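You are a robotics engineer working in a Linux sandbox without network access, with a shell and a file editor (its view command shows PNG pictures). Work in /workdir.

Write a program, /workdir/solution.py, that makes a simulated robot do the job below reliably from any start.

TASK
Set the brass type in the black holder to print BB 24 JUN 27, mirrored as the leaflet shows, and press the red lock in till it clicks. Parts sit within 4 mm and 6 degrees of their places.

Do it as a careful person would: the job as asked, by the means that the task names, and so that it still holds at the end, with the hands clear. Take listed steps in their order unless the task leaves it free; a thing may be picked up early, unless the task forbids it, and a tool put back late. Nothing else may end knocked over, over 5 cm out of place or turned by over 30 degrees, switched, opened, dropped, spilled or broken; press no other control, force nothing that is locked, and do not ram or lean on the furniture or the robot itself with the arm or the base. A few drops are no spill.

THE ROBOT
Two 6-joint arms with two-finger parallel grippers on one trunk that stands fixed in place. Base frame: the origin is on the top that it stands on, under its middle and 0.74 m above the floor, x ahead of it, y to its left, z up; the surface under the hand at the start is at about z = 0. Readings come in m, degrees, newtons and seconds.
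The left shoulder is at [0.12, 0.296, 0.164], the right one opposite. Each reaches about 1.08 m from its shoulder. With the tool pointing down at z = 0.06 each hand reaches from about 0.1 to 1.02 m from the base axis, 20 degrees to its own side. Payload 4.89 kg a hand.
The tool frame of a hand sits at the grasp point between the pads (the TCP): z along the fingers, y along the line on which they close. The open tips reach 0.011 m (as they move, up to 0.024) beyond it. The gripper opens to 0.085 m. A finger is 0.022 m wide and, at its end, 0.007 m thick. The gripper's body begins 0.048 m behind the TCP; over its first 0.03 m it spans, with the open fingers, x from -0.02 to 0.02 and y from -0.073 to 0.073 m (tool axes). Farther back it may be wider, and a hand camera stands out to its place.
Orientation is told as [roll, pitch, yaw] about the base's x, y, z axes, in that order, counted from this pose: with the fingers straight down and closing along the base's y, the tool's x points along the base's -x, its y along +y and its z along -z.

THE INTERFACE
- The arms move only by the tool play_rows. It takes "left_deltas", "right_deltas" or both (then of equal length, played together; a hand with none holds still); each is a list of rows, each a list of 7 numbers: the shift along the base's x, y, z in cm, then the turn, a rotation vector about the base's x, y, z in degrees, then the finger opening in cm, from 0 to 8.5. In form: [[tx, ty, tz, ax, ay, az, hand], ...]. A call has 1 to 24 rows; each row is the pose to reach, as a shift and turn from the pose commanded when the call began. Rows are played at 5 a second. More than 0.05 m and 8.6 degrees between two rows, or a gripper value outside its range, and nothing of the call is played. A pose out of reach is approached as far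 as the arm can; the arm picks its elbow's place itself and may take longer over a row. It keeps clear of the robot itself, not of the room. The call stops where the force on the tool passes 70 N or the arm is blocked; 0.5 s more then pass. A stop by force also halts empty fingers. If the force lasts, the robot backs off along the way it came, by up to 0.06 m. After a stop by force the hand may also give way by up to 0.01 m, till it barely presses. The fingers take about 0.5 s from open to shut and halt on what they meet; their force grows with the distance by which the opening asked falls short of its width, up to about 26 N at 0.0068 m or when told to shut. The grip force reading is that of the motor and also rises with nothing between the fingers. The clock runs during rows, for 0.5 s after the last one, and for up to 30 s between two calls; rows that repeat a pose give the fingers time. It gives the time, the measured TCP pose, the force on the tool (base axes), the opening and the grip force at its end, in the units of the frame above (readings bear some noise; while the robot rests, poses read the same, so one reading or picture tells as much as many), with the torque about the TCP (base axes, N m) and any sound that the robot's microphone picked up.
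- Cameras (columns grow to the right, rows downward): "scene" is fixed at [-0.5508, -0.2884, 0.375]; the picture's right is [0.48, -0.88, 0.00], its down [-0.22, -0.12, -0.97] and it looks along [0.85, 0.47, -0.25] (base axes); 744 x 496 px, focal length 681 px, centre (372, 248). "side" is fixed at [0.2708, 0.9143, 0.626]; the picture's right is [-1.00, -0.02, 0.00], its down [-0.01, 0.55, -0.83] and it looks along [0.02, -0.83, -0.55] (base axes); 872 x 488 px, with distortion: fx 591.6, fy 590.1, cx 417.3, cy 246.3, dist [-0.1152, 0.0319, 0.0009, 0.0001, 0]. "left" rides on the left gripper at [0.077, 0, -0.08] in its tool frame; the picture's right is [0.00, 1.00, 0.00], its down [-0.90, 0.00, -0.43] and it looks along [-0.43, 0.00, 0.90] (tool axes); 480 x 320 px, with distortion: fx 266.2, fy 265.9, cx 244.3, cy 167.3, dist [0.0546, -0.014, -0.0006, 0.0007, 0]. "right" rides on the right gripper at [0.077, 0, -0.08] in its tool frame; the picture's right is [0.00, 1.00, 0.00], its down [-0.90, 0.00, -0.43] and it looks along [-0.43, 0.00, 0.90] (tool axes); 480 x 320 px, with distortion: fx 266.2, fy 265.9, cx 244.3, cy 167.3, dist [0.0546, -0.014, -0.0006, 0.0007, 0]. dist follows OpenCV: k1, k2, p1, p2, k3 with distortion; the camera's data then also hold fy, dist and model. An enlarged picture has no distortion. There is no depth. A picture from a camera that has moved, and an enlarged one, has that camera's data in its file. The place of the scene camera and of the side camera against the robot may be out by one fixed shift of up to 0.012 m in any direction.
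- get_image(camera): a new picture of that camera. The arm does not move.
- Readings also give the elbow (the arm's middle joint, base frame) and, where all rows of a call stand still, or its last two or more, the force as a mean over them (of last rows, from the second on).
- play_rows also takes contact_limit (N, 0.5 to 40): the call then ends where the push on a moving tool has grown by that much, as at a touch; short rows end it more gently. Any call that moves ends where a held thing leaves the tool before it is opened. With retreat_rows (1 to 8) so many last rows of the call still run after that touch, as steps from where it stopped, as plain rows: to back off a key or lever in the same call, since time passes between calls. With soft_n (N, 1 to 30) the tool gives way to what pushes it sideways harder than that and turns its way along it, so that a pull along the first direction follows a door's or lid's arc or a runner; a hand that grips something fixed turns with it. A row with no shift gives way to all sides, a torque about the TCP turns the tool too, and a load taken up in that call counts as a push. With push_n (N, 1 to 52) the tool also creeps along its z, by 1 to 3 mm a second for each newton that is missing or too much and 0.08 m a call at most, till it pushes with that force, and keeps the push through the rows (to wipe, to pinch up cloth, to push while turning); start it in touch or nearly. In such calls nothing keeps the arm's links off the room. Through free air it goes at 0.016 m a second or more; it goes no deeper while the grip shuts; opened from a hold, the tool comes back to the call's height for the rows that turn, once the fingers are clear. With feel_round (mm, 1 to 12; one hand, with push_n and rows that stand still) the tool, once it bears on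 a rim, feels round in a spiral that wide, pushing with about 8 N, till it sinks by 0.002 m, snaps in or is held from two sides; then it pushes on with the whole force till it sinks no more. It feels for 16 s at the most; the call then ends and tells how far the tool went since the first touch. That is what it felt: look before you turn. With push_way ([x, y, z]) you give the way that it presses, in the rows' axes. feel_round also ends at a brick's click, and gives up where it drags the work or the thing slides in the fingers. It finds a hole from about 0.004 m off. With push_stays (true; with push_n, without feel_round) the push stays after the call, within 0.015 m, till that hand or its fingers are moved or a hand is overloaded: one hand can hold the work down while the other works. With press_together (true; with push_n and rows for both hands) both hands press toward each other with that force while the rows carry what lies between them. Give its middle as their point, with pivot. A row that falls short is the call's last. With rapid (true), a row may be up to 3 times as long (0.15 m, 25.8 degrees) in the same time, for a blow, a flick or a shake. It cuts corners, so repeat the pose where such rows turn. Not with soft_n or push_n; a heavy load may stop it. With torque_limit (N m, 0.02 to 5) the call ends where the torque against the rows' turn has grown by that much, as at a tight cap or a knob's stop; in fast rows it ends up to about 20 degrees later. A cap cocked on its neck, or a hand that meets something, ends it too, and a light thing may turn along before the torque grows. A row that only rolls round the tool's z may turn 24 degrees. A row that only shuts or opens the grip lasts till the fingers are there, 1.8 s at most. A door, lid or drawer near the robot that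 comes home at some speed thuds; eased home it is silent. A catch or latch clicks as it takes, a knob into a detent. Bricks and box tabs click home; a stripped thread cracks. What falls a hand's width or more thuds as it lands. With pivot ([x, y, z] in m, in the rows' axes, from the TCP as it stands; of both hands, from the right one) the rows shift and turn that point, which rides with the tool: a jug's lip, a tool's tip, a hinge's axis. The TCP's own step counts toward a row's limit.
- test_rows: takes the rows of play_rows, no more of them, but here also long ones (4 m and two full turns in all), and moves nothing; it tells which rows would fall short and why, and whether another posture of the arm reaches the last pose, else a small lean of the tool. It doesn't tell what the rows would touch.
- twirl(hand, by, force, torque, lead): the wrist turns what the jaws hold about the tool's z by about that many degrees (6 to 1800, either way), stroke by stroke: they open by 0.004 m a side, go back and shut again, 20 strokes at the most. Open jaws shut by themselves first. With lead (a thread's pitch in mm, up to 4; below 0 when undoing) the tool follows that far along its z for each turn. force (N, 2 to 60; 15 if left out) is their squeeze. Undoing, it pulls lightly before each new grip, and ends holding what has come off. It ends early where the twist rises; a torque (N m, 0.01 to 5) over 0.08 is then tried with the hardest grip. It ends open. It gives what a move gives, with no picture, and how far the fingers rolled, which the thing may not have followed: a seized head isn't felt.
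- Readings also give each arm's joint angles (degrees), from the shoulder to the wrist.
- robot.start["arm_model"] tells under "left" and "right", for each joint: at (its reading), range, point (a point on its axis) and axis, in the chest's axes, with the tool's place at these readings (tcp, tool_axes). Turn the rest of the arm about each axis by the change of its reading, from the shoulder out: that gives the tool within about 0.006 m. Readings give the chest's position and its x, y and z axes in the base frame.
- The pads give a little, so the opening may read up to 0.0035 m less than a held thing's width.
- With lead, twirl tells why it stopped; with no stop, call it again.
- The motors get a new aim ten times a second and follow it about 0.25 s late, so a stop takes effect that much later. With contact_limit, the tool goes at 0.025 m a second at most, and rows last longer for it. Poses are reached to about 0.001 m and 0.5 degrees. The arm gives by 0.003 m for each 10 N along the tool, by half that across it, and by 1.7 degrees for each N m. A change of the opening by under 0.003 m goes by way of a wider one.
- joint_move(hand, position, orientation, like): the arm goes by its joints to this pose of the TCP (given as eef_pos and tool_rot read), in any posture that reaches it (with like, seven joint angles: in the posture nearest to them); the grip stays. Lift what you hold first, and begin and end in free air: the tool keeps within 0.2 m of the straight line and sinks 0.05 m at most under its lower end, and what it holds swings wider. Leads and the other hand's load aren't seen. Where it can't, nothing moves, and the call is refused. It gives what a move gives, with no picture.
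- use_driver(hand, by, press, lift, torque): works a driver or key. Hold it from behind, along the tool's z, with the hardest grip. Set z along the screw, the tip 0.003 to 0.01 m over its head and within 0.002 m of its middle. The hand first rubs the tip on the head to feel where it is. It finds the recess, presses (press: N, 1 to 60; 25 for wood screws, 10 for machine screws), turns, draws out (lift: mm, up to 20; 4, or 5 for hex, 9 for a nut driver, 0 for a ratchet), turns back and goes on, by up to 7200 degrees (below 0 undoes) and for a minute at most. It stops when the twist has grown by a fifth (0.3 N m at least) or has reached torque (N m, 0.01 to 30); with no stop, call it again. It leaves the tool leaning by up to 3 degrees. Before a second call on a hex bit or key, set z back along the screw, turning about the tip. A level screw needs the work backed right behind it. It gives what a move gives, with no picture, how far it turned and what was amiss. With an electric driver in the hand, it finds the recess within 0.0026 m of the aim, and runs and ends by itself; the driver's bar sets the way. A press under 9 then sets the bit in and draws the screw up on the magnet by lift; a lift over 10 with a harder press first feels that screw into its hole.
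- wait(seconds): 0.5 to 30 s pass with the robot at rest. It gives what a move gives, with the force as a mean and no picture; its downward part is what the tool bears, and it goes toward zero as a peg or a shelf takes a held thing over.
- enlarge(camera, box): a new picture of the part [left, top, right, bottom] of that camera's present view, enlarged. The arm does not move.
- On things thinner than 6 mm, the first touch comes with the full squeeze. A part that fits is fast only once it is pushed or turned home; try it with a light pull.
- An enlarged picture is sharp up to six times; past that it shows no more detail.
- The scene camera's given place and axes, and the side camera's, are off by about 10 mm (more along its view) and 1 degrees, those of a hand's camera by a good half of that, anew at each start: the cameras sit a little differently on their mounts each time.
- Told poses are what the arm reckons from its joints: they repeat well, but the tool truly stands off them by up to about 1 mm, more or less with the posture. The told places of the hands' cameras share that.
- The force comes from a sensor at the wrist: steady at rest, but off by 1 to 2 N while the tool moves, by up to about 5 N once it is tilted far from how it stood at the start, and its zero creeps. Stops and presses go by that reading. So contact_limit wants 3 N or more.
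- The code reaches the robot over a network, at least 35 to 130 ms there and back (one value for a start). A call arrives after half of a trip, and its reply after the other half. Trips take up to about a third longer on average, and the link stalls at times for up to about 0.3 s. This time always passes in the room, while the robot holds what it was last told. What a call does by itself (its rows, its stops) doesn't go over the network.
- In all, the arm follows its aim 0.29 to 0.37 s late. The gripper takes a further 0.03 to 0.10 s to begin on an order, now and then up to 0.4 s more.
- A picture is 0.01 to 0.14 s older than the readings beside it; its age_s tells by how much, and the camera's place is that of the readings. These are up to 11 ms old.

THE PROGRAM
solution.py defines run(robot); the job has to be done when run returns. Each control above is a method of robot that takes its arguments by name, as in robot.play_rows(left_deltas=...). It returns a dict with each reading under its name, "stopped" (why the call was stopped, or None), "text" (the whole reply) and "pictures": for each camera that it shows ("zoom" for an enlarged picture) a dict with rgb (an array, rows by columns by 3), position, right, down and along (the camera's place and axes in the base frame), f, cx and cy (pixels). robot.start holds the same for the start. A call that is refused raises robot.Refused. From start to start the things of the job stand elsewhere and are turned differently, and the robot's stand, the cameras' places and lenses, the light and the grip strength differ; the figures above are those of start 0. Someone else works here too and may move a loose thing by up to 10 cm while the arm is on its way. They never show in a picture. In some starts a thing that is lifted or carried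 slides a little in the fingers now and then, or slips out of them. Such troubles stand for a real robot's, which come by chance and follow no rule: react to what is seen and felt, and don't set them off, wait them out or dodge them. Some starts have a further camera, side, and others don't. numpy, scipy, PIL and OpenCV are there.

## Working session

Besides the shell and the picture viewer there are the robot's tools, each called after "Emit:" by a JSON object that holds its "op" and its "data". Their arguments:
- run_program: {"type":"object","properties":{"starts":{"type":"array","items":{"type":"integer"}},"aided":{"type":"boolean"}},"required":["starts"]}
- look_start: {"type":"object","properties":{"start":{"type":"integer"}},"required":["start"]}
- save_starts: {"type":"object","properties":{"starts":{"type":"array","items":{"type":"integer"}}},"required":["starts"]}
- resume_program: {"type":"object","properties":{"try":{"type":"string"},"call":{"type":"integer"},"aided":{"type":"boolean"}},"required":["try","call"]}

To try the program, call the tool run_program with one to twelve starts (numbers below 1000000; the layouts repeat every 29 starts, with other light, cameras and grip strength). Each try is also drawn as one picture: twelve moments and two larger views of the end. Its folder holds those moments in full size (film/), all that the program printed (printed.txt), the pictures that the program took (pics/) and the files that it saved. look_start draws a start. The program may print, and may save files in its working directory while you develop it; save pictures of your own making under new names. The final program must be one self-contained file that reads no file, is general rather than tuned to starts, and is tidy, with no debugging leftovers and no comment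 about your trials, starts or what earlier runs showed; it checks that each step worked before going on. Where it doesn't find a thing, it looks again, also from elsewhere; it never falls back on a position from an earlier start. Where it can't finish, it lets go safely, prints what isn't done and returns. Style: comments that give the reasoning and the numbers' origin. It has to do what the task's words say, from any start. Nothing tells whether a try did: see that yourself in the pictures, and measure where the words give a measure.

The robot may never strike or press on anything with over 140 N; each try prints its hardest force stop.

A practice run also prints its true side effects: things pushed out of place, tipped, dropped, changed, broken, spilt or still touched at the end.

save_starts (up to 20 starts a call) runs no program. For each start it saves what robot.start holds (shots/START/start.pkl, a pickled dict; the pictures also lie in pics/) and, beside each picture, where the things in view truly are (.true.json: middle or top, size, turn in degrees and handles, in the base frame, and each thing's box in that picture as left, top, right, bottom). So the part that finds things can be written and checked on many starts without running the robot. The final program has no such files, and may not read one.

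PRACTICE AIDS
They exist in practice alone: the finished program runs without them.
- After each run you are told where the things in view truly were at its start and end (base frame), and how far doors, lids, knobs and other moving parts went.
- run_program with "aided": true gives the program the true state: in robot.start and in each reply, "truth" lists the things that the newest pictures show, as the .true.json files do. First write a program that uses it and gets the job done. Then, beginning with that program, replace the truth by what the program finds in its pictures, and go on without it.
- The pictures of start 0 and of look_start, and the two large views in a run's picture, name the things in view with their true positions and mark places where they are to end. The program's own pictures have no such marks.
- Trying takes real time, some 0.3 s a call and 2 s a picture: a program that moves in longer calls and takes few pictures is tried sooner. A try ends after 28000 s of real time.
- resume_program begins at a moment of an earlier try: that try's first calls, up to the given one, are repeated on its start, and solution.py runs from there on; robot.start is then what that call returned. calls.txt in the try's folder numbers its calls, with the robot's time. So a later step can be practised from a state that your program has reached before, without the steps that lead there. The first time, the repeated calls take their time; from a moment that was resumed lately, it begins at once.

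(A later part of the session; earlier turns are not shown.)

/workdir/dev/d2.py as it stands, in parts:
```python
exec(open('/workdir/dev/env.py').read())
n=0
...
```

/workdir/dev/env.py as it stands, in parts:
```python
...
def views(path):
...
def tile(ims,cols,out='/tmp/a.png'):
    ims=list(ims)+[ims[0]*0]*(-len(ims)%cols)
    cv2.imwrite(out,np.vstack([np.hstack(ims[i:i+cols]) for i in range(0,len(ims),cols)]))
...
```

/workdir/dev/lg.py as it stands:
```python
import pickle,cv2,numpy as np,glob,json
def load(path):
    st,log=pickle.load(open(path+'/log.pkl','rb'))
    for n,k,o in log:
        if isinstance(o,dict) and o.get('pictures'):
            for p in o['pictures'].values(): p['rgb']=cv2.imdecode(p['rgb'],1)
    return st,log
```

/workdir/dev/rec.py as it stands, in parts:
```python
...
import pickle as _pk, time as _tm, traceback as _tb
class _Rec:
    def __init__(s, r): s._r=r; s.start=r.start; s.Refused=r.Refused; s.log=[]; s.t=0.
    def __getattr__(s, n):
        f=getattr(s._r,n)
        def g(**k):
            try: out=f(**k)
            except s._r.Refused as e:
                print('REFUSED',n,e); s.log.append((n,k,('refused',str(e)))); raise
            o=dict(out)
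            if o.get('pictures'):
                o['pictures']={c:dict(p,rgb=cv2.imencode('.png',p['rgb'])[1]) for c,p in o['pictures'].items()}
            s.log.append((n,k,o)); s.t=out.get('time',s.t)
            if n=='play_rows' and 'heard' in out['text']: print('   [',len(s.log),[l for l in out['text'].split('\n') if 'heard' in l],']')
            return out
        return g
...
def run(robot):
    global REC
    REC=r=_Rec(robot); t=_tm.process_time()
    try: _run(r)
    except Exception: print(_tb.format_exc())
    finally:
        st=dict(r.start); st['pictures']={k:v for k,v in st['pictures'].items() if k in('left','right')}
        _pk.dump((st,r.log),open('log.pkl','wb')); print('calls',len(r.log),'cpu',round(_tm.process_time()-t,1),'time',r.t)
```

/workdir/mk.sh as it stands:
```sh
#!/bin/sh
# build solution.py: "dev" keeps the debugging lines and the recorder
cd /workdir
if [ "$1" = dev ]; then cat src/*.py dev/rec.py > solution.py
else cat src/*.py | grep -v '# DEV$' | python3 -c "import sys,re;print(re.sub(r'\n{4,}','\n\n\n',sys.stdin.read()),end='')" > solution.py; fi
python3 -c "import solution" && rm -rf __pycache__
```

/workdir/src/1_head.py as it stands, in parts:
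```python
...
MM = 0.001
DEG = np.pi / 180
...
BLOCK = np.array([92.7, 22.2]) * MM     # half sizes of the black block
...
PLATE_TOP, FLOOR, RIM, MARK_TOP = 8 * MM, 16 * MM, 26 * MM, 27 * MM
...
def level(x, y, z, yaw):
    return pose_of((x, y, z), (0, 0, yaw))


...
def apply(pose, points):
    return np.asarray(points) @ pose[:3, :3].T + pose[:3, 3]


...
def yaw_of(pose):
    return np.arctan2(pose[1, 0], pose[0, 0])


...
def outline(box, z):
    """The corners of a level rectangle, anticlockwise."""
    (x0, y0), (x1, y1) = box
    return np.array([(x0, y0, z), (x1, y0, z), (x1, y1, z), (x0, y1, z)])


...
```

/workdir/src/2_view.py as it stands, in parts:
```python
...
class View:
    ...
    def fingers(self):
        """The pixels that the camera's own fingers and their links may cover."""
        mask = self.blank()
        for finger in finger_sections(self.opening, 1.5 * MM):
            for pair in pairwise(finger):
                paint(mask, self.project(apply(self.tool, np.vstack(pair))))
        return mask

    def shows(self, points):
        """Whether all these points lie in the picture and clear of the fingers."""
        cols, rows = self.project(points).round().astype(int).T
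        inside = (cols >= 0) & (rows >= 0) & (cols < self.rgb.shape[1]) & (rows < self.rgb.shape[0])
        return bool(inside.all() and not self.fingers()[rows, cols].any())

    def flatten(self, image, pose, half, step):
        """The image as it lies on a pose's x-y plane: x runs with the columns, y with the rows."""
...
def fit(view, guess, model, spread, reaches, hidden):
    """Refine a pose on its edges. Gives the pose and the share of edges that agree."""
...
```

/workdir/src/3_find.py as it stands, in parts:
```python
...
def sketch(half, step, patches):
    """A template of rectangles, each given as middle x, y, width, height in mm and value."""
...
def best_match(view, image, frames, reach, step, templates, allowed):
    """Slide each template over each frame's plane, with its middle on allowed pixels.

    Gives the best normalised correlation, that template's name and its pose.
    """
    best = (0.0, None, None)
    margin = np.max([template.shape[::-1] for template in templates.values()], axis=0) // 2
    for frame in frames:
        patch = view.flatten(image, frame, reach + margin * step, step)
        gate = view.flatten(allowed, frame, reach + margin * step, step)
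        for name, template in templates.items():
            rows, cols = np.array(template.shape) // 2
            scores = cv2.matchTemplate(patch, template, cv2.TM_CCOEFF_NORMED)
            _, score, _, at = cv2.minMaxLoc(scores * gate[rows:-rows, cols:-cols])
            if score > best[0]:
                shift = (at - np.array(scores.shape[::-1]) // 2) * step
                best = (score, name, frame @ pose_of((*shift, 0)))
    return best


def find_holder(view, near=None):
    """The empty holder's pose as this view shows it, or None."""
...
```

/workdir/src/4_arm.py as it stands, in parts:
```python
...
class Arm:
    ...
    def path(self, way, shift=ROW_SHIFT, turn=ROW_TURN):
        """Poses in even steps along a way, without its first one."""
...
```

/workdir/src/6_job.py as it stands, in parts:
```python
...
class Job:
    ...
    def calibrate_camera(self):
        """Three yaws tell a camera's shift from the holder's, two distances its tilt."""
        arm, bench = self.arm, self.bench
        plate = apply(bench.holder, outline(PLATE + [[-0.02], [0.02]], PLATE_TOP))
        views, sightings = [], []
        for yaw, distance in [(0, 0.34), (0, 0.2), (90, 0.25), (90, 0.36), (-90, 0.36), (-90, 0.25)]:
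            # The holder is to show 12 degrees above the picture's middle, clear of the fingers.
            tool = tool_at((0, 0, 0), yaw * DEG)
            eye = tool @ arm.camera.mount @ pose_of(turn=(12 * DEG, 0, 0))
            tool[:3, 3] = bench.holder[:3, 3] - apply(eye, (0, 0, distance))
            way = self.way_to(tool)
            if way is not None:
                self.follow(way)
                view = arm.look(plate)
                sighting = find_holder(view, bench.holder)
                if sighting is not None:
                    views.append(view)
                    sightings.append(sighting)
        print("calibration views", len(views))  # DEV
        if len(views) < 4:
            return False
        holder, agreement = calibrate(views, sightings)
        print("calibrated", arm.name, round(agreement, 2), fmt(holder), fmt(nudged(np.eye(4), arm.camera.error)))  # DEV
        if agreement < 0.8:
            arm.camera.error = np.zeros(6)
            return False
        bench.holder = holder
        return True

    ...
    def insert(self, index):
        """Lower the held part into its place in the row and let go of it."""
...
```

```bash
cd /workdir && head -60 runs/014_start0/printed.txt | cut -c1-170
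```

```text
calibration views 4
calibrated right 0.99 ([324.23, -0.32, 0.0], [-0.0, -0.0, -90.25]) ([0.5, 4.67, -8.81], [0.36, -0.16, 0.86])
leaflet ([596.0, 76.98, 0.0], [-0.0, -0.0, -105.93])
  found JUL ([288.59, -226.2, 14.98], [0.16, -0.13, -88.23])
  found JUN ([159.45, -105.33, 11.28], [-0.32, 0.09, 28.1])
  found 4 ([68.01, 119.87, 16.37], [-0.12, 0.26, 111.76])
  found 2 ([219.32, 81.05, 16.83], [-0.24, -0.2, -107.4])
  found lock ([205.33, 34.77, 17.73], [-0.57, 0.15, 120.59])
  found JAN ([359.16, -315.38, 15.76], [-0.22, 0.18, -87.19])
  found 2 ([392.49, 55.11, 16.54], [-0.04, 0.26, 21.01])
  found BB ([479.73, -217.92, 14.53], [0.11, -0.37, -19.33])
  found 3 ([359.69, 267.5, 21.48], [0.03, 0.18, -92.27])
calibration views 3
calibration views 3
calibration views 3
calibration views 4
calibrated left 0.98 ([324.69, -0.35, 0.0], [0.0, 0.0, -89.93]) ([-5.36, -2.69, 0.43], [0.38, 0.15, -0.02])
leaflet ([596.29, 77.96, 0.0], [-0.0, -0.0, -105.75])
  found 5 ([289.12, 333.69, 20.46], [-0.08, -0.09, -87.8])
  found 7 ([439.96, 417.6, 16.99], [0.24, 0.57, -10.11])
pick 7 left plain 3
  refind 7 0.95 1.0 ([1.86, 1.27, -3.08], [-0.0, 0.08, -0.25])
  refind 7 0.87 0.99 ([-0.34, -0.13, 0.35], [-0.0, -0.13, 0.15])
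  refind 7 0.84 0.99 ([-0.28, 0.96, -1.18], [0.06, -1.2, 0.56])
  holder 0.92 ([0.34, 0.23, -0.06], [-0.0, -0.0, -0.14]) held ([4.2, 0.96, 25.1], [-0.06, -1.2, -0.56])
  over ([2.24, 0.0, -0.16], [0.07, -0.1, 0.12])
  down ([2.14, 0.2, 1.44], [0.07, -0.1, 0.12]) [ 0.4 -0.3  0.8] True
  slid ([0.04, 0.39, 1.44], [0.07, -0.1, 0.22]) [-0.3 -0.4 -0.1] False
  refind 7 0.86 0.77 ([-0.13, -0.06, 1.56], [-0.07, 0.01, -0.34])
7 is set.
  at ([0.2, 0.35, 1.51], [-0.07, 0.01, -0.49]) 144.1
pick 2 left plain 3
  refind 2 0.94 0.97 ([0.31, 1.94, -2.38], [0.05, 0.16, -0.03])
  refind 2 0.88 0.98 ([-0.32, 0.08, 0.19], [0.05, -0.02, 0.06])
Trying again: the left arm stopped short: stopped in row 10 (left hand): the held thing left the tool; the commanded pose is now the measured one.
pick 2 left plain 3
  refind 2 0.87 0.98 ([-2.45, -1.11, -2.81], [-0.14, 0.29, 0.22])
  refind 2 0.84 0.99 ([-0.07, -0.08, 0.27], [0.04, 0.21, 0.27])
  refind 2 0.86 0.97 ([-0.71, 0.7, 0.53], [0.06, 0.64, 0.47])
  holder 0.95 ([-0.02, 0.25, -0.21], [-0.01, 0.01, -0.06]) held ([4.46, 0.7, 23.63], [-0.06, 0.64, -0.47])
  over ([1.9, 0.26, -0.28], [-0.03, -0.06, 0.06])
  down ([2.15, 0.56, 0.93], [-0.03, 0.04, 0.06]) [-0.1  0.1  0.7] True
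  slid ([0.8, -0.14, 1.02], [-0.03, -0.06, 0.06]) [ 0.9 -0.4 -0.1] False
  refind 2 score 0.91 7
Trying again: 2 is not seen in its place.
  found 2 ([324.49, 55.43, 30.56], [-0.03, -0.06, -89.93])
2 is set.
  at ([0.72, -0.12, 1.56], [0.02, -0.05, -0.01]) 189.0
pick JUN right plain 3
  refind JUN 0.91 0.98 ([0.21, -1.07, 1.29], [0.14, -0.21, -0.13])
  refind JUN 0.82 0.9 ([0.59, 0.26, -0.86], [0.02, -0.21, 0.02])
  refind JUN 0.71 0.92 ([1.59, -0.56, -0.04], [0.12, 0.3, -0.11])
  holder 0.98 ([-0.03, -0.48, 0.01], [0.01, -0.01, -0.28]) held ([-1.49, -0.56, 23.71], [-0.12, 0.3, 0.11])
  over ([2.01, -0.32, -0.41], [-0.09, 0.0, 0.2])
  down ([2.11, -0.02, 0.09], [-0.09, 0.0, 0.2]) [ 0.3 -0.2 -1.9] True
  slid ([0.25, -0.19, 0.29], [0.01, -0.1, 0.1]) [ 2.  -1.3 -2.2] False
  refind JUN 0.76 0.88 ([0.13, -0.09, 0.53], [-0.03, 0.56, 0.01])
JUN is set.
  at ([0.09, -0.45, 0.53], [-0.02, 0.55, -0.27]) 220.7
pick 4 left plain 3
```

View /workdir/runs/014_start0/film.png

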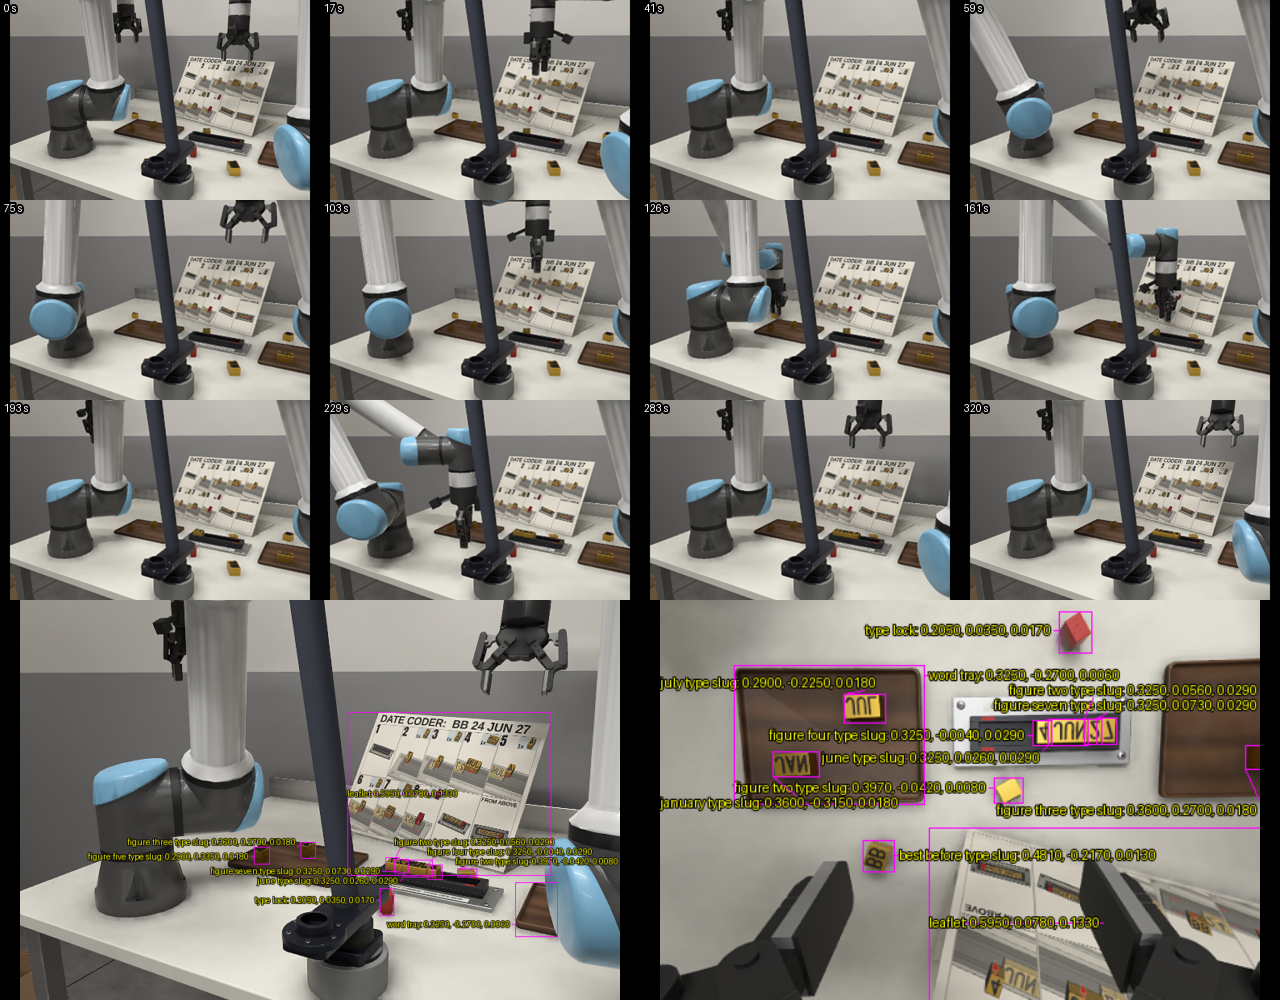

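```bash
cd /workdir && cat > dev/calls.py <<'E'
import sys;sys.path.insert(0,'/workdir/dev')
from lg import load
import numpy as np
st,log=load(sys.argv[1]);a,b=int(sys.argv[2]),int(sys.argv[3])
for i,(n,k,o) in enumerate(log):
    if not a<=i+1<=b:continue
    if not isinstance(o,dict):print(i+1,n,o);continue
    if n=='play_rows':
        h='left' if 'left_deltas' in k else 'right';r=k[h+'_deltas']
        print(i+1,'play',h[0],len(r),np.round(r[-1],1).tolist(),{x:y for x,y in k.items() if 'deltas' not in x},'->',o[h+'_eef_pos'],o[h+'_tool_rot'],o[h+'_opening'],o[h+'_wrist_force'],'t',o['time'],(o['stopped'] or '')[:70],[l for l in o['text'].split('\n') if 'heard' in l] or '')
    elif n=='enlarge':print(i+1,n,k['camera'],np.round(k['box']).tolist())
    elif n=='test_rows':print(i+1,n,o['text'][:int(sys.argv[4]) if len(sys.argv)>4 else 60].replace('\n',' '))
    else:print(i+1,n,k)
E
grep -n "left the tool" runs/014_start0/calls.txt | cut -c1-200; python3 dev/calls.py runs/014_start0 1 34 150| cut -c1-230
```

```text
1 play r 2 [0.0, 0.0, 5.6, 0.0, 0.0, -0.0, 8.5] {} -> [0.4742, -0.0203, 0.3401] [0.0, 0.0, 0.0] 0.0853 [0.6, -0.3, 0.1] t 1.2  
2 play l 1 [0.0, 0.0, 0.0, -0.0, -0.0, 0.0, 8.5] {} -> [0.4763, 0.4709, 0.3469] [-0.1, 0.1, 0.0] 0.0853 [0.2, 0.2, -0.2] t 2.1  
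3 play l 4 [-9.6, 8.9, 1.3, 0.1, -0.1, -0.0, 8.5] {} -> [0.3796, 0.5602, 0.3593] [-0.2, 0.0, 0.0] 0.0853 [0.3, -0.1, -0.1] t 3.6  
4 play r 5 [-17.4, 2.1, 2.0, -0.0, -15.0, -0.0, 8.5] {} -> [0.3001, 0.0001, 0.3598] [0.2, -15.2, -0.2] 0.0853 [0.3, -0.1, 0.4] t 5.4  
5 enlarge right [0.0, 0.0, 480.0, 320.0]
6 play r 4 [-0.0, -0.0, 0.0, -0.0, 27.0, 0.0, 8.5] {} -> [0.3001, 0.0002, 0.3604] [0.2, 11.8, 0.1] 0.0853 [0.6, -0.2, 0.0] t 7.0  
7 enlarge right [0.0, 0.0, 480.0, 320.0]
8 test_rows every row is in reach
9 play r 4 [2.4, 0.0, -11.9, -0.0, -12.0, -0.0, 8.5] {} -> [0.3231, 0.0002, 0.2416] [0.1, 0.4, 0.0] 0.0853 [0.4, 0.0, 0.8] t 10.3  
10 enlarge right [123.0, 26.0, 363.0, 185.0]
11 test_rows every row is in reach
12 play r 4 [3.3, 0.0, -13.6, -0.0, -0.0, 0.0, 8.5] {} -> [0.3559, 0.0006, 0.1053] [0.1, 0.4, 0.1] 0.0853 [0.3, 0.1, 0.3] t 12.0  
13 enlarge right [19.0, 0.0, 464.0, 297.0]
14 test_rows every row is in reach
15 play r 12 [-3.2, 1.9, 4.9, 0.0, -0.0, 90.0, 8.5] {} -> [0.3243, 0.0194, 0.154] [-0.2, 0.0, 89.9] 0.0853 [0.9, 0.2, -0.1] t 15.3  
16 enlarge right [75.0, 0.0, 424.0, 233.0]
17 test_rows every row is in reach
18 play r 3 [0.0, -2.6, 10.7, 0.0, 0.0, 0.0, 8.5] {} -> [0.3243, -0.0061, 0.2605] [-0.2, -0.1, 89.8] 0.0853 [-0.1, 0.0, -0.1] t 16.8  
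19 enlarge right [97.0, 0.0, 398.0, 200.0]
20 test_rows every row is in reach
21 play r 20 [0.0, 1.0, 0.0, 0.0, 0.0, -156.5, 8.5] {} -> [0.3245, 0.0046, 0.2604] [-0.2, 0.0, -66.7] 0.0853 [0.1, 0.1, 0.4] t 21.7  
22 play r 3 [0.0, 0.2, 0.0, 0.0, -0.0, -23.5, 8.5] {} -> [0.3245, 0.006, 0.261] [-0.2, 0.0, -89.8] 0.0853 [0.4, -0.3, 0.0] t 23.2  
23 enlarge right [90.0, 0.0, 390.0, 201.0]
24 test_rows every row is in reach
25 play r 3 [0.0, -2.6, -10.7, 0.0, -0.0, -0.0, 8.5] {} -> [0.3251, -0.0198, 0.1542] [-0.2, 0.0, -89.8] 0.0853 [0.2, 0.1, 0.5] t 24.7  
26 enlarge right [62.0, 0.0, 411.0, 233.0]
27 test_rows every row is in reach
28 play r 12 [-0.5, -14.0, 18.6, 23.5, 23.5, 87.7, 8.5] {} -> [0.3195, -0.1602, 0.3401] [0.1, 29.9, 0.0] 0.0853 [1.4, 0.1, -0.2] t 29.7  
29 enlarge right [0.0, 0.0, 480.0, 320.0]
30 enlarge right [159.0, 155.0, 249.0, 215.0]
31 enlarge right [225.0, 73.0, 328.0, 142.0]
32 enlarge right [361.0, 24.0, 450.0, 83.0]
33 enlarge right [344.0, 111.0, 431.0, 169.0]
34 enlarge right [173.0, 267.0, 253.0, 320.0]
```

```bash
cd /workdir && python3 dev/calls.py runs/014_start0 1 400 | grep -n -B3 -A3 "left the tool" | cut -c1-260; cat > dev/c1.py <<'E'
from env import *
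V=views(sys.argv[1])
H=level(.3245,-.0003,0,-90*DEG)
ims=[]
for v in V:
    if v.call>int(sys.argv[2]) or v.wide: continue
    if v.f>700: continue
    step, height = 2 * MM, (RIM + PLATE_TOP) / 2
    r=find_holder(v,H)
    template = sketch((0.110, 0.038), step, [(0, 0, *2 * BLOCK / MM, -1)])
    score,_,found=best_match(v,np.log(v.light+20),[level(*H[:2,3],height,yaw_of(H))],.04,step,{"b":template},1-v.fingers())
    fits = [fit(v, found @ level(0, 0, -height, turn), holder_edges,[0.01, 0.01, 0.01, 0.02, 0.02, 0.05], [5 * MM, 3 * MM, 2 * MM, MM], v.fingers()) for turn in (0, np.pi)]
    pose,a=max(fits,key=lambda r:r[1])
    print(v.call,v.hand,r is not None,round(score,2),[round(f[1],2) for f in fits],v.shows(apply(pose, outline([-BLOCK, BLOCK], RIM))))
    im=v.rgb[...,::-1].copy();im[v.fingers()>0,1]=128;ims.append(im)
tile(ims[:12],3)
E
python3 dev/c1.py runs/014_start0 75
```

```text
220-220 play l 4 [0.0, 0.0, 0.0, -0.0, -0.0, -0.0, 0.0] {} -> [0.396, 0.0588, 0.0369] [0.1, 0.6, 20.9] 0.028 [-0.1, -0.1, 0.2] t 154.7  
221-221 play l 3 [0.0, 0.0, 5.8, -0.0, 0.0, -0.0, 0.0] {} -> [0.3957, 0.0589, 0.095] [0.1, 0.6, 20.9] 0.028 [0.3, -0.1, -1.6] t 156.1  
222-222 test_rows every row is in reach
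223:223 play l 14 [-7.1, -0.6, 0.0, -0.4, -0.4, -110.9, 0.0] {} -> [0.3559, 0.0547, 0.0951] [-0.1, 0.4, -41.2] 0.0 [0.0, -0.3, -0.1] t 158.6 stopped in row 10 (left hand): the held thing left the tool; the comma 
224-224 play l 4 [0.0, 0.0, 0.0, 0.0, 0.0, -0.0, 3.7] {} -> [0.356, 0.0546, 0.0951] [-0.1, 0.4, -41.0] 0.0368 [0.0, 0.0, -0.1] t 160.3  
225-225 play l 1 [0.0, 0.0, 0.0, 0.0, 0.0, -0.0, 3.7] {} -> [0.3561, 0.0546, 0.0951] [-0.1, 0.4, -41.0] 0.0368 [-0.1, 0.0, 0.3] t 161.3  
226-226 test_rows every row is in reach
10 right True 0.87 [np.float64(0.99), np.float64(0.45)] True
13 right True 0.88 [np.float64(0.99), np.float64(0.32)] True
16 right False 0.05 [np.float64(0.99), np.float64(0.47)] False
19 right True 0.87 [np.float64(0.98), np.float64(0.47)] True
23 right True 0.81 [np.float64(0.68), np.float64(0.46)] True
26 right False 0.02 [np.float64(0.34), np.float64(0.62)] False
60 left True 0.86 [np.float64(0.98), np.float64(0.43)] True
63 left True 0.86 [np.float64(0.97), np.float64(0.55)] True
66 left False 0.04 [np.float64(0.52), np.float64(0.52)] True
69 left True 0.85 [np.float64(0.75), np.float64(0.43)] True
```

View /tmp/a.png

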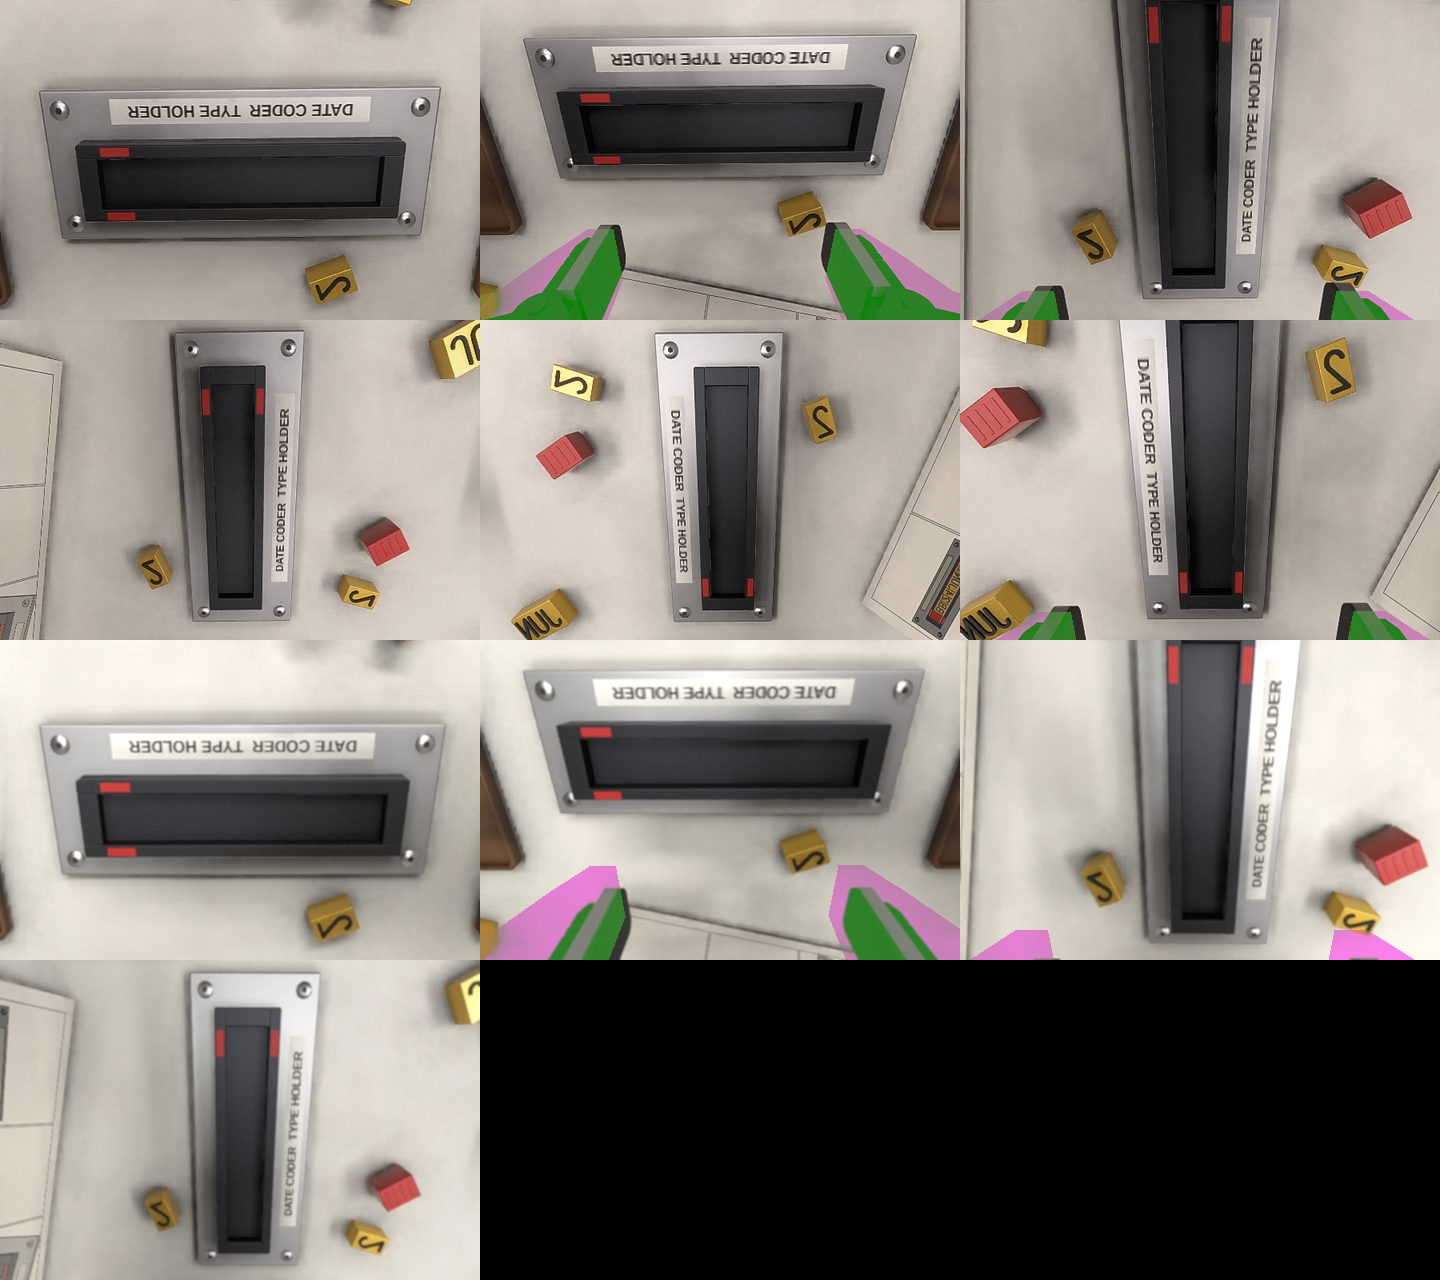

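```bash
cd /workdir && sed -i '/# DEV$/s/print(/dbg(/' src/*.py && python3 - <<'E'
import re
def sub(f,a,b):
    s=open(f).read();assert s.count(a)==1,(f,a,s.count(a));open(f,'w').write(s.replace(a,b))
sub('src/6_job.py',"[(0, 0.34), (0, 0.2), (90, 0.25), (90, 0.36), (-90, 0.36), (-90, 0.25)]","[(0, 0.34), (0, 0.22), (80, 0.3), (80, 0.42), (-80, 0.42), (-80, 0.3)]")
sub('src/6_job.py',"to show 12 degrees above","to show 10 degrees above")
sub('src/6_job.py',"turn=(12 * DEG, 0, 0)","turn=(10 * DEG, 0, 0)")
sub('src/3_find.py','''    margin = np.max([template.shape[::-1] for template in templates.values()], axis=0) // 2
    for frame in frames:
        patch = view.flatten(image, frame, reach + margin * step, step)
        gate = view.flatten(allowed, frame, reach + margin * step, step)
        for name, template in templates.items():
            rows, cols = np.array(template.shape) // 2
            scores = cv2.matchTemplate(patch, template, cv2.TM_CCOEFF_NORMED)
            _, score, _, at = cv2.minMaxLoc(scores * gate[rows:-rows, cols:-cols])
''','''    span = np.full(2, round(reach / step))
    for frame in frames:
        gate = view.flatten(allowed, frame, span * step, step)
        for name, template in templates.items():
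            half = span + np.array(template.shape[::-1]) // 2
            patch = view.flatten(image, frame, half * step, step)
            scores = cv2.matchTemplate(patch, template, cv2.TM_CCOEFF_NORMED)
            _, score, _, at = cv2.minMaxLoc(scores * gate)
''')
sub('src/3_find.py',"shift = (at - np.array(scores.shape[::-1]) // 2) * step","shift = (at - span) * step")
sub('dev/rec.py',"class _Rec:","""_dbg=[]; _print=print
def dbg(*a): _dbg.append(f'[{len(REC.log)}] '+' '.join(map(str,a)))
def print(*a):
    dbg(*a)
    if not str(a[0]).endswith('is set.'): _print(*a)
class _Rec:""")
sub('dev/rec.py',"print('   [',len(s.log),[l for l in out['text'].split('\\n') if 'heard' in l],']')","dbg([l for l in out['text'].split('\\n') if 'heard' in l])")
sub('dev/rec.py',"print(_tb.format_exc())","dbg(_tb.format_exc()); _print(_tb.format_exc()[-260:])")
sub('dev/rec.py',"        _pk.dump(","        open('dev.txt','w').write('\\n'.join(_dbg)+'\\n')\n        _pk.dump(")
sub('dev/env.py',"from lg import load","from lg import load\ndbg=lambda *a:None")
E
cat > dev/ed.py <<'E'
def sub(f,a,b):
    f='/workdir/'+f;s=open(f).read();assert s.count(a)==1,(f,a[:60],s.count(a));open(f,'w').write(s.replace(a,b))
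E
./mk.sh dev
```

```text
(no output)
```

Emit:
{"op": "run_program", "data": {"starts": [1,2,3,4,5,6]}}

```text
start 1: the program ran to its end; ended at 327 s after 305 calls; force stops 0; side effects: none; picture: runs/015_start1/film.png
truly, at the start (base frame, m): figure seven type slug middle [0.371, -0.13, 0.013], turned -165.0 degrees; figure two type slug middle [0.14, 0.105, 0.013], turned 155.0 degrees; june type slug middle [0.109, -0.048, 0.013], turned 132.0 degrees; figure four type slug middle [0.083, 0.117, 0.013], turned -155.0 degrees; figure two type slug middle [0.365, 0.002, 0.013], turned 76.0 degrees; best before type slug middle [0.358, -0.073, 0.013], turned -122.0 degrees; type lock middle [0.074, -0.115, 0.017], turned 1.0 degrees; leaflet middle [0.511, 0.065, 0.133], turned -93.0 degrees; january type slug middle [0.31, -0.365, 0.018], turned -87.0 degrees; figure three type slug middle [0.31, 0.22, 0.018], turned -92.0 degrees; word tray middle [0.275, -0.32, 0.006], turned -90.0 degrees
truly, at the end (base frame, m): figure seven type slug middle [0.198, -0.037, 0.013], turned -59.0 degrees; figure two type slug middle [0.14, 0.105, 0.013], turned 155.0 degrees; june type slug middle [0.109, -0.048, 0.013], turned 132.0 degrees; figure four type slug middle [0.083, 0.117, 0.013], turned -155.0 degrees; figure two type slug middle [0.365, 0.002, 0.013], turned 76.0 degrees; best before type slug middle [0.358, -0.073, 0.013], turned -122.0 degrees; type lock middle [0.074, -0.115, 0.017], turned 1.0 degrees; july type slug middle [0.24, -0.275, 0.018], turned -88.0 degrees; figure tray middle [0.275, 0.22, 0.006], turned -90.0 degrees; figure three type slug middle [0.31, 0.22, 0.018], turned -92.0 degrees; word tray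 middle [0.275, -0.32, 0.006], turned -90.0 degrees; leaflet middle [0.511, 0.065, 0.133], turned -93.0 degrees; figure five type slug middle [0.24, 0.285, 0.018], turned -88.0 degrees; january type slug middle [0.31, -0.365, 0.018], turned -87.0 degrees
Trying again: 7 has slid too far in the fingers.
Trying again: 7 has slid too far in the fingers.
Trying again: 7 has slid too far in the fingers.
Trying again: 7 has slid too far in the fingers.
Trying again: 7 has slid too far in the fingers.
Trying again: 7 has slid too far in the fingers.
in run
    Job(robot).do()
    ~~~~~~~~~~~~~^^
  File "solution.py", line 1362, in do
    self.set_part(index)
    ~~~~~~~~~~~~~^^^^^^^
  File "solution.py", line 1357, in set_part
    raise Lost(f"{kind} could not be set")
<run_path>.Lost: 7 could not be set

calls 305 cpu 14.9 time 326.7

start 2: the program ran to its end; ended at 428 s after 478 calls; force stops 0; side effects: dc lock is still touched; picture: runs/015_start2/film.png
truly, at the start (base frame, m): figure seven type slug middle [0.211, 0.143, 0.013], turned 18.0 degrees; figure two type slug middle [0.416, 0.144, 0.013], turned -109.0 degrees; june type slug middle [0.332, -0.201, 0.018], turned 87.0 degrees; figure four type slug middle [0.184, 0.334, 0.013], turned -158.0 degrees; figure two type slug middle [0.387, 0.31, 0.018], turned 131.0 degrees; best before type slug middle [0.215, -0.165, 0.013], turned 174.0 degrees; type lock middle [0.429, 0.027, 0.017], turned -137.0 degrees; leaflet middle [0.632, 0.1, 0.133], turned -82.0 degrees; figure three type slug middle [0.418, 0.365, 0.018], turned -88.0 degrees; january type slug middle [0.418, -0.2, 0.018], turned -76.0 degrees; figure tray middle [0.383, 0.362, 0.006], turned -86.0 degrees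; figure five type slug middle [0.343, 0.424, 0.018], turned -84.0 degrees; word tray middle [0.375, -0.163, 0.006], turned -79.0 degrees; july type slug middle [0.332, -0.125, 0.018], turned -77.0 degrees
truly, at the end (base frame, m): figure seven type slug middle [0.325, 0.173, 0.029], turned -90.0 degrees; figure two type slug middle [0.325, 0.156, 0.029], turned -90.0 degrees; june type slug middle [0.325, 0.126, 0.029], turned -90.0 degrees; figure four type slug middle [0.325, 0.096, 0.029], turned -90.0 degrees; figure two type slug middle [0.325, 0.079, 0.029], turned -90.0 degrees; best before type slug middle [0.325, 0.056, 0.029], turned -90.0 degrees; type lock middle [0.259, 0.083, 0.017], turned 90.0 degrees; july type slug middle [0.332, -0.125, 0.018], turned -77.0 degrees; word tray middle [0.375, -0.163, 0.006], turned -79.0 degrees; figure tray middle [0.383, 0.362, 0.006], turned -86.0 degrees; january type slug middle [0.418, -0.2, 0.018], turned -76.0 degrees; figure three type slug middle [0.418, 0.365, 0.018], turned -88.0 degrees; figure five type slug middle [0.343, 0.424, 0.018], turned -84.0 degrees; leaflet middle [0.632, 0.1, 0.133], turned -82.0 degrees
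Trying again: no clear way for the left hand.
Trying again: lock is not seen in the fingers as it was taken.
Trying again: lock is no longer where it was seen.
Trying again: lock is no longer where it was seen.
Trying again: lock is no longer where it was seen.
Trying again: lock is not seen in the fingers as it was taken.
Trying again: lock is not seen in the fingers as it was taken.
~~~~~~~~~~~~^^
  File "solution.py", line 1243, in set_aside
    self.check_hold()
    ~~~~~~~~~~~~~~~^^
  File "solution.py", line 1029, in check_hold
    raise Trouble(f"{kind} slipped out of the fingers")
<run_path>.Trouble: lock slipped out of the fingers

calls 478 cpu 21.1 time 428.2

start 3: the program ran to its end; ended at 338 s after 366 calls; force stops 0; side effects: none; picture: runs/015_start3/film.png
truly, at the start (base frame, m): figure seven type slug middle [0.442, 0.348, 0.013], turned -152.0 degrees; figure two type slug middle [0.435, 0.135, 0.013], turned -97.0 degrees; june type slug middle [0.443, 0.054, 0.013], turned 53.0 degrees; figure four type slug middle [0.191, 0.287, 0.018], turned 148.0 degrees; figure two type slug middle [0.196, 0.041, 0.013], turned -180.0 degrees; best before type slug middle [0.099, -0.2, 0.013], turned 47.0 degrees; type lock middle [0.144, 0.001, 0.017], turned -174.0 degrees; leaflet middle [0.607, 0.2, 0.133], turned -95.0 degrees; july type slug middle [0.29, -0.125, 0.018], turned -88.0 degrees; word tray middle [0.325, -0.17, 0.006], turned -90.0 degrees; january type slug middle [0.36, -0.215, 0.018], turned -87.0 degrees; figure three type slug middle [0.297, 0.347, 0.018], turned -114.0 degrees; figure five type slug middle [0.257, 0.433, 0.018], turned -110.0 degrees; figure tray middle [0.264, 0.36, 0.006],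 turned -112.0 degrees
truly, at the end (base frame, m): figure seven type slug middle [0.325, 0.173, 0.029], turned -90.0 degrees; figure two type slug middle [0.325, 0.156, 0.029], turned -90.0 degrees; june type slug middle [0.325, 0.126, 0.029], turned -90.0 degrees; figure four type slug middle [0.325, 0.096, 0.029], turned -92.0 degrees; figure two type slug middle [0.325, 0.079, 0.029], turned -90.0 degrees; best before type slug middle [0.26, 0.081, 0.017], turned 60.0 degrees; type lock middle [0.144, 0.001, 0.017], turned -174.0 degrees; july type slug middle [0.29, -0.125, 0.018], turned -88.0 degrees; word tray middle [0.325, -0.17, 0.006], turned -90.0 degrees; figure three type slug middle [0.297, 0.347, 0.018], turned -114.0 degrees; figure tray middle [0.264, 0.36, 0.006], turned -112.0 degrees; january type slug middle [0.36, -0.215, 0.018], turned -87.0 degrees; leaflet middle [0.607, 0.2, 0.133], turned -95.0 degrees; figure five type slug middle [0.257, 0.433, 0.018], turned -110.0 degrees
Trying again: BB is no longer where it was seen.
Trying again: BB is no longer where it was seen.
Trying again: BB is no longer where it was seen.
Trying again: BB is no longer where it was seen.
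Trying again: BB is no longer where it was seen.
Trying again: BB is no longer where it was seen.
Trying again: BB is no longer where it was seen.
Trying again: BB is no longer where it was seen.
Trying again: BB is no longer where it was seen.
n run
    Job(robot).do()
    ~~~~~~~~~~~~~^^
  File "solution.py", line 1362, in do
    self.set_part(index)
    ~~~~~~~~~~~~~^^^^^^^
  File "solution.py", line 1357, in set_part
    raise Lost(f"{kind} could not be set")
<run_path>.Lost: BB could not be set

calls 366 cpu 21.3 time 337.8

start 4: the program ran to its end; ended at 256 s after 271 calls; force stops 0; side effects: none; picture: runs/015_start4/film.png
truly, at the start (base frame, m): figure seven type slug middle [0.338, 0.103, 0.013], turned -142.0 degrees; figure two type slug middle [0.385, 0.206, 0.018], turned -54.0 degrees; june type slug middle [0.187, -0.069, 0.013], turned -83.0 degrees; figure four type slug middle [0.397, 0.06, 0.013], turned 131.0 degrees; figure two type slug middle [0.083, -0.044, 0.013], turned -96.0 degrees; best before type slug middle [0.094, -0.174, 0.013], turned -117.0 degrees; type lock middle [0.137, -0.027, 0.017], turned 22.0 degrees; leaflet middle [0.555, -0.109, 0.133], turned -97.0 degrees; figure three type slug middle [0.364, 0.253, 0.018], turned -93.0 degrees; figure tray middle [0.329, 0.254, 0.006], turned -91.0 degrees; figure five type slug middle [0.296, 0.32, 0.018], turned -89.0 degrees; january type slug middle [0.36, -0.365, 0.018], turned -87.0 degrees
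truly, at the end (base frame, m): figure seven type slug middle [0.325, 0.023, 0.029], turned -90.0 degrees; figure two type slug middle [0.325, 0.006, 0.029], turned -90.0 degrees; june type slug middle [0.325, -0.024, 0.029], turned -90.0 degrees; figure four type slug middle [0.325, -0.054, 0.029], turned -90.0 degrees; figure two type slug middle [0.158, -0.071, 0.008], turned -80.0 degrees; best before type slug middle [0.094, -0.174, 0.013], turned -117.0 degrees; type lock middle [0.137, -0.027, 0.017], turned 22.0 degrees; leaflet middle [0.555, -0.109, 0.133], turned -97.0 degrees; july type slug middle [0.29, -0.275, 0.018], turned -88.0 degrees; word tray middle [0.325, -0.32, 0.006], turned -90.0 degrees; january type slug middle [0.36, -0.365, 0.018], turned -87.0 degrees; figure five type slug middle [0.296, 0.32, 0.018], turned -89.0 degrees
Trying again: 2 slipped out of the fingers.
", line 1362, in do
    self.set_part(index)
    ~~~~~~~~~~~~~^^^^^^^
  File "solution.py", line 1343, in set_part
    part = self.locate(kind)
  File "solution.py", line 1136, in locate
    raise Lost(f"{kind} was not found")
<run_path>.Lost: 2 was not found

calls 271 cpu 17.6 time 255.6

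start 5: the program ran to its end; ended at 677 s after 655 calls; force stops 0; side effects: none; picture: runs/015_start5/film.png
truly, at the start (base frame, m): figure seven type slug middle [0.149, -0.048, 0.013], turned -86.0 degrees; figure two type slug middle [0.209, 0.01, 0.013], turned -175.0 degrees; june type slug middle [0.165, -0.182, 0.013], turned 135.0 degrees; figure four type slug middle [0.437, 0.077, 0.013], turned 153.0 degrees; figure two type slug middle [0.434, -0.029, 0.013], turned 80.0 degrees; best before type slug middle [0.445, -0.175, 0.013], turned 133.0 degrees; type lock middle [0.14, 0.072, 0.017], turned 63.0 degrees; leaflet middle [0.602, 0.068, 0.133], turned -97.0 degrees; january type slug middle [0.36, -0.265, 0.018], turned -87.0 degrees; word tray middle [0.325, -0.22, 0.006], turned -90.0 degrees; figure three type slug middle [0.36, 0.32, 0.018], turned -92.0 degrees; july type slug middle [0.29, -0.175, 0.018], turned -88.0 degrees; figure tray middle [0.325, 0.32, 0.006], turned -90.0 degrees
truly, at the end (base frame, m): figure seven type slug middle [0.325, 0.122, 0.029], turned -91.0 degrees; figure two type slug middle [0.325, 0.105, 0.029], turned -90.0 degrees; june type slug middle [0.325, 0.075, 0.029], turned -90.0 degrees; figure four type slug middle [0.325, 0.045, 0.029], turned -90.0 degrees; figure two type slug middle [0.325, 0.029, 0.029], turned -90.0 degrees; best before type slug middle [0.325, 0.006, 0.029], turned -90.0 degrees; type lock middle [0.14, 0.072, 0.017], turned 63.0 degrees; july type slug middle [0.29, -0.175, 0.018], turned -88.0 degrees; figure tray middle [0.325, 0.32, 0.006], turned -90.0 degrees; figure three type slug middle [0.36, 0.32, 0.018], turned -92.0 degrees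; word tray middle [0.325, -0.22, 0.006], turned -90.0 degrees; january type slug middle [0.36, -0.265, 0.018], turned -87.0 degrees
Trying again: JUN does not go into the pocket.
Trying again: JUN does not go into the pocket.
Trying again: JUN does not go into the pocket.
Trying again: JUN does not go into the pocket.
Trying again: JUN does not go into the pocket.
Trying again: JUN does not go into the pocket.
Trying again: lock is no longer where it was seen.
Trying again: lock is no longer where it was seen.
Trying again: lock is no longer where it was seen.
Trying again: lock is no longer where it was seen.
Trying again: lock is no longer where it was seen.
Trying again: lock is no longer where it was seen.
Trying again: lock is no longer where it was seen.
Trying again: lock is no longer where it was seen.
Trying again: lock is no longer where it was seen.
Trying again: lock is no longer where it was seen.
run
    Job(robot).do()
    ~~~~~~~~~~~~~^^
  File "solution.py", line 1362, in do
    self.set_part(index)
    ~~~~~~~~~~~~~^^^^^^^
  File "solution.py", line 1357, in set_part
    raise Lost(f"{kind} could not be set")
<run_path>.Lost: lock could not be set

calls 655 cpu 22.1 time 676.6

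start 6: the program ran to its end; ended at 364 s after 375 calls; force stops 0; side effects: none; picture: runs/015_start6/film.png
truly, at the start (base frame, m): figure seven type slug middle [0.539, 0.083, 0.013], turned -114.0 degrees; figure two type slug middle [0.369, 0.097, 0.018], turned -86.0 degrees; june type slug middle [0.083, -0.142, 0.013], turned -26.0 degrees; figure four type slug middle [0.209, -0.136, 0.013], turned -154.0 degrees; figure two type slug middle [0.191, 0.085, 0.013], turned 142.0 degrees; best before type slug middle [0.186, 0.032, 0.013], turned -177.0 degrees; type lock middle [0.258, -0.128, 0.017], turned -110.0 degrees; leaflet middle [0.594, -0.221, 0.133], turned -82.0 degrees; figure three type slug middle [0.36, 0.17, 0.018], turned -92.0 degrees; january type slug middle [0.36, -0.415, 0.018], turned -87.0 degrees; figure tray middle [0.325, 0.17, 0.006], turned -90.0 degrees; word tray middle [0.325, -0.37, 0.006], turned -90.0 degrees; figure five type slug middle [0.29, 0.235, 0.018], turned -88.0 degrees; july type slug middle [0.29, -0.325, 0.018], turned -88.0 degrees
truly, at the end (base frame, m): figure seven type slug middle [0.325, -0.027, 0.029], turned -90.0 degrees; figure two type slug middle [0.325, -0.044, 0.029], turned -90.0 degrees; june type slug middle [0.325, -0.074, 0.029], turned -90.0 degrees; figure four type slug middle [0.325, -0.104, 0.029], turned -90.0 degrees; figure two type slug middle [0.325, -0.12, 0.029], turned -90.0 degrees; best before type slug middle [0.325, -0.144, 0.029], turned -90.0 degrees; type lock middle [0.258, -0.128, 0.017], turned -110.0 degrees; july type slug middle [0.29, -0.325, 0.018], turned -88.0 degrees; word tray middle [0.325, -0.37, 0.006], turned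 -90.0 degrees; january type slug middle [0.36, -0.415, 0.018], turned -87.0 degrees; figure tray middle [0.325, 0.17, 0.006], turned -90.0 degrees; figure three type slug middle [0.36, 0.17, 0.018], turned -92.0 degrees; leaflet middle [0.594, -0.221, 0.133], turned -82.0 degrees; figure five type slug middle [0.29, 0.235, 0.018], turned -88.0 degrees
Trying again: 7 slipped out of the fingers.
Trying again: no clear way for the right hand.
Trying again: lock is no longer where it was seen.
Trying again: lock is no longer where it was seen.
Trying again: lock is no longer where it was seen.
Trying again: lock is no longer where it was seen.
Trying again: lock is no longer where it was seen.
Trying again: lock is no longer where it was seen.
Trying again: lock is no longer where it was seen.
Trying again: lock is no longer where it was seen.
Trying again: lock is no longer where it was seen.
Trying again: lock is no longer where it was seen.
run
    Job(robot).do()
    ~~~~~~~~~~~~~^^
  File "solution.py", line 1362, in do
    self.set_part(index)
    ~~~~~~~~~~~~~^^^^^^^
  File "solution.py", line 1357, in set_part
    raise Lost(f"{kind} could not be set")
<run_path>.Lost: lock could not be set

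calls 375 cpu 18.1 time 364.3
```

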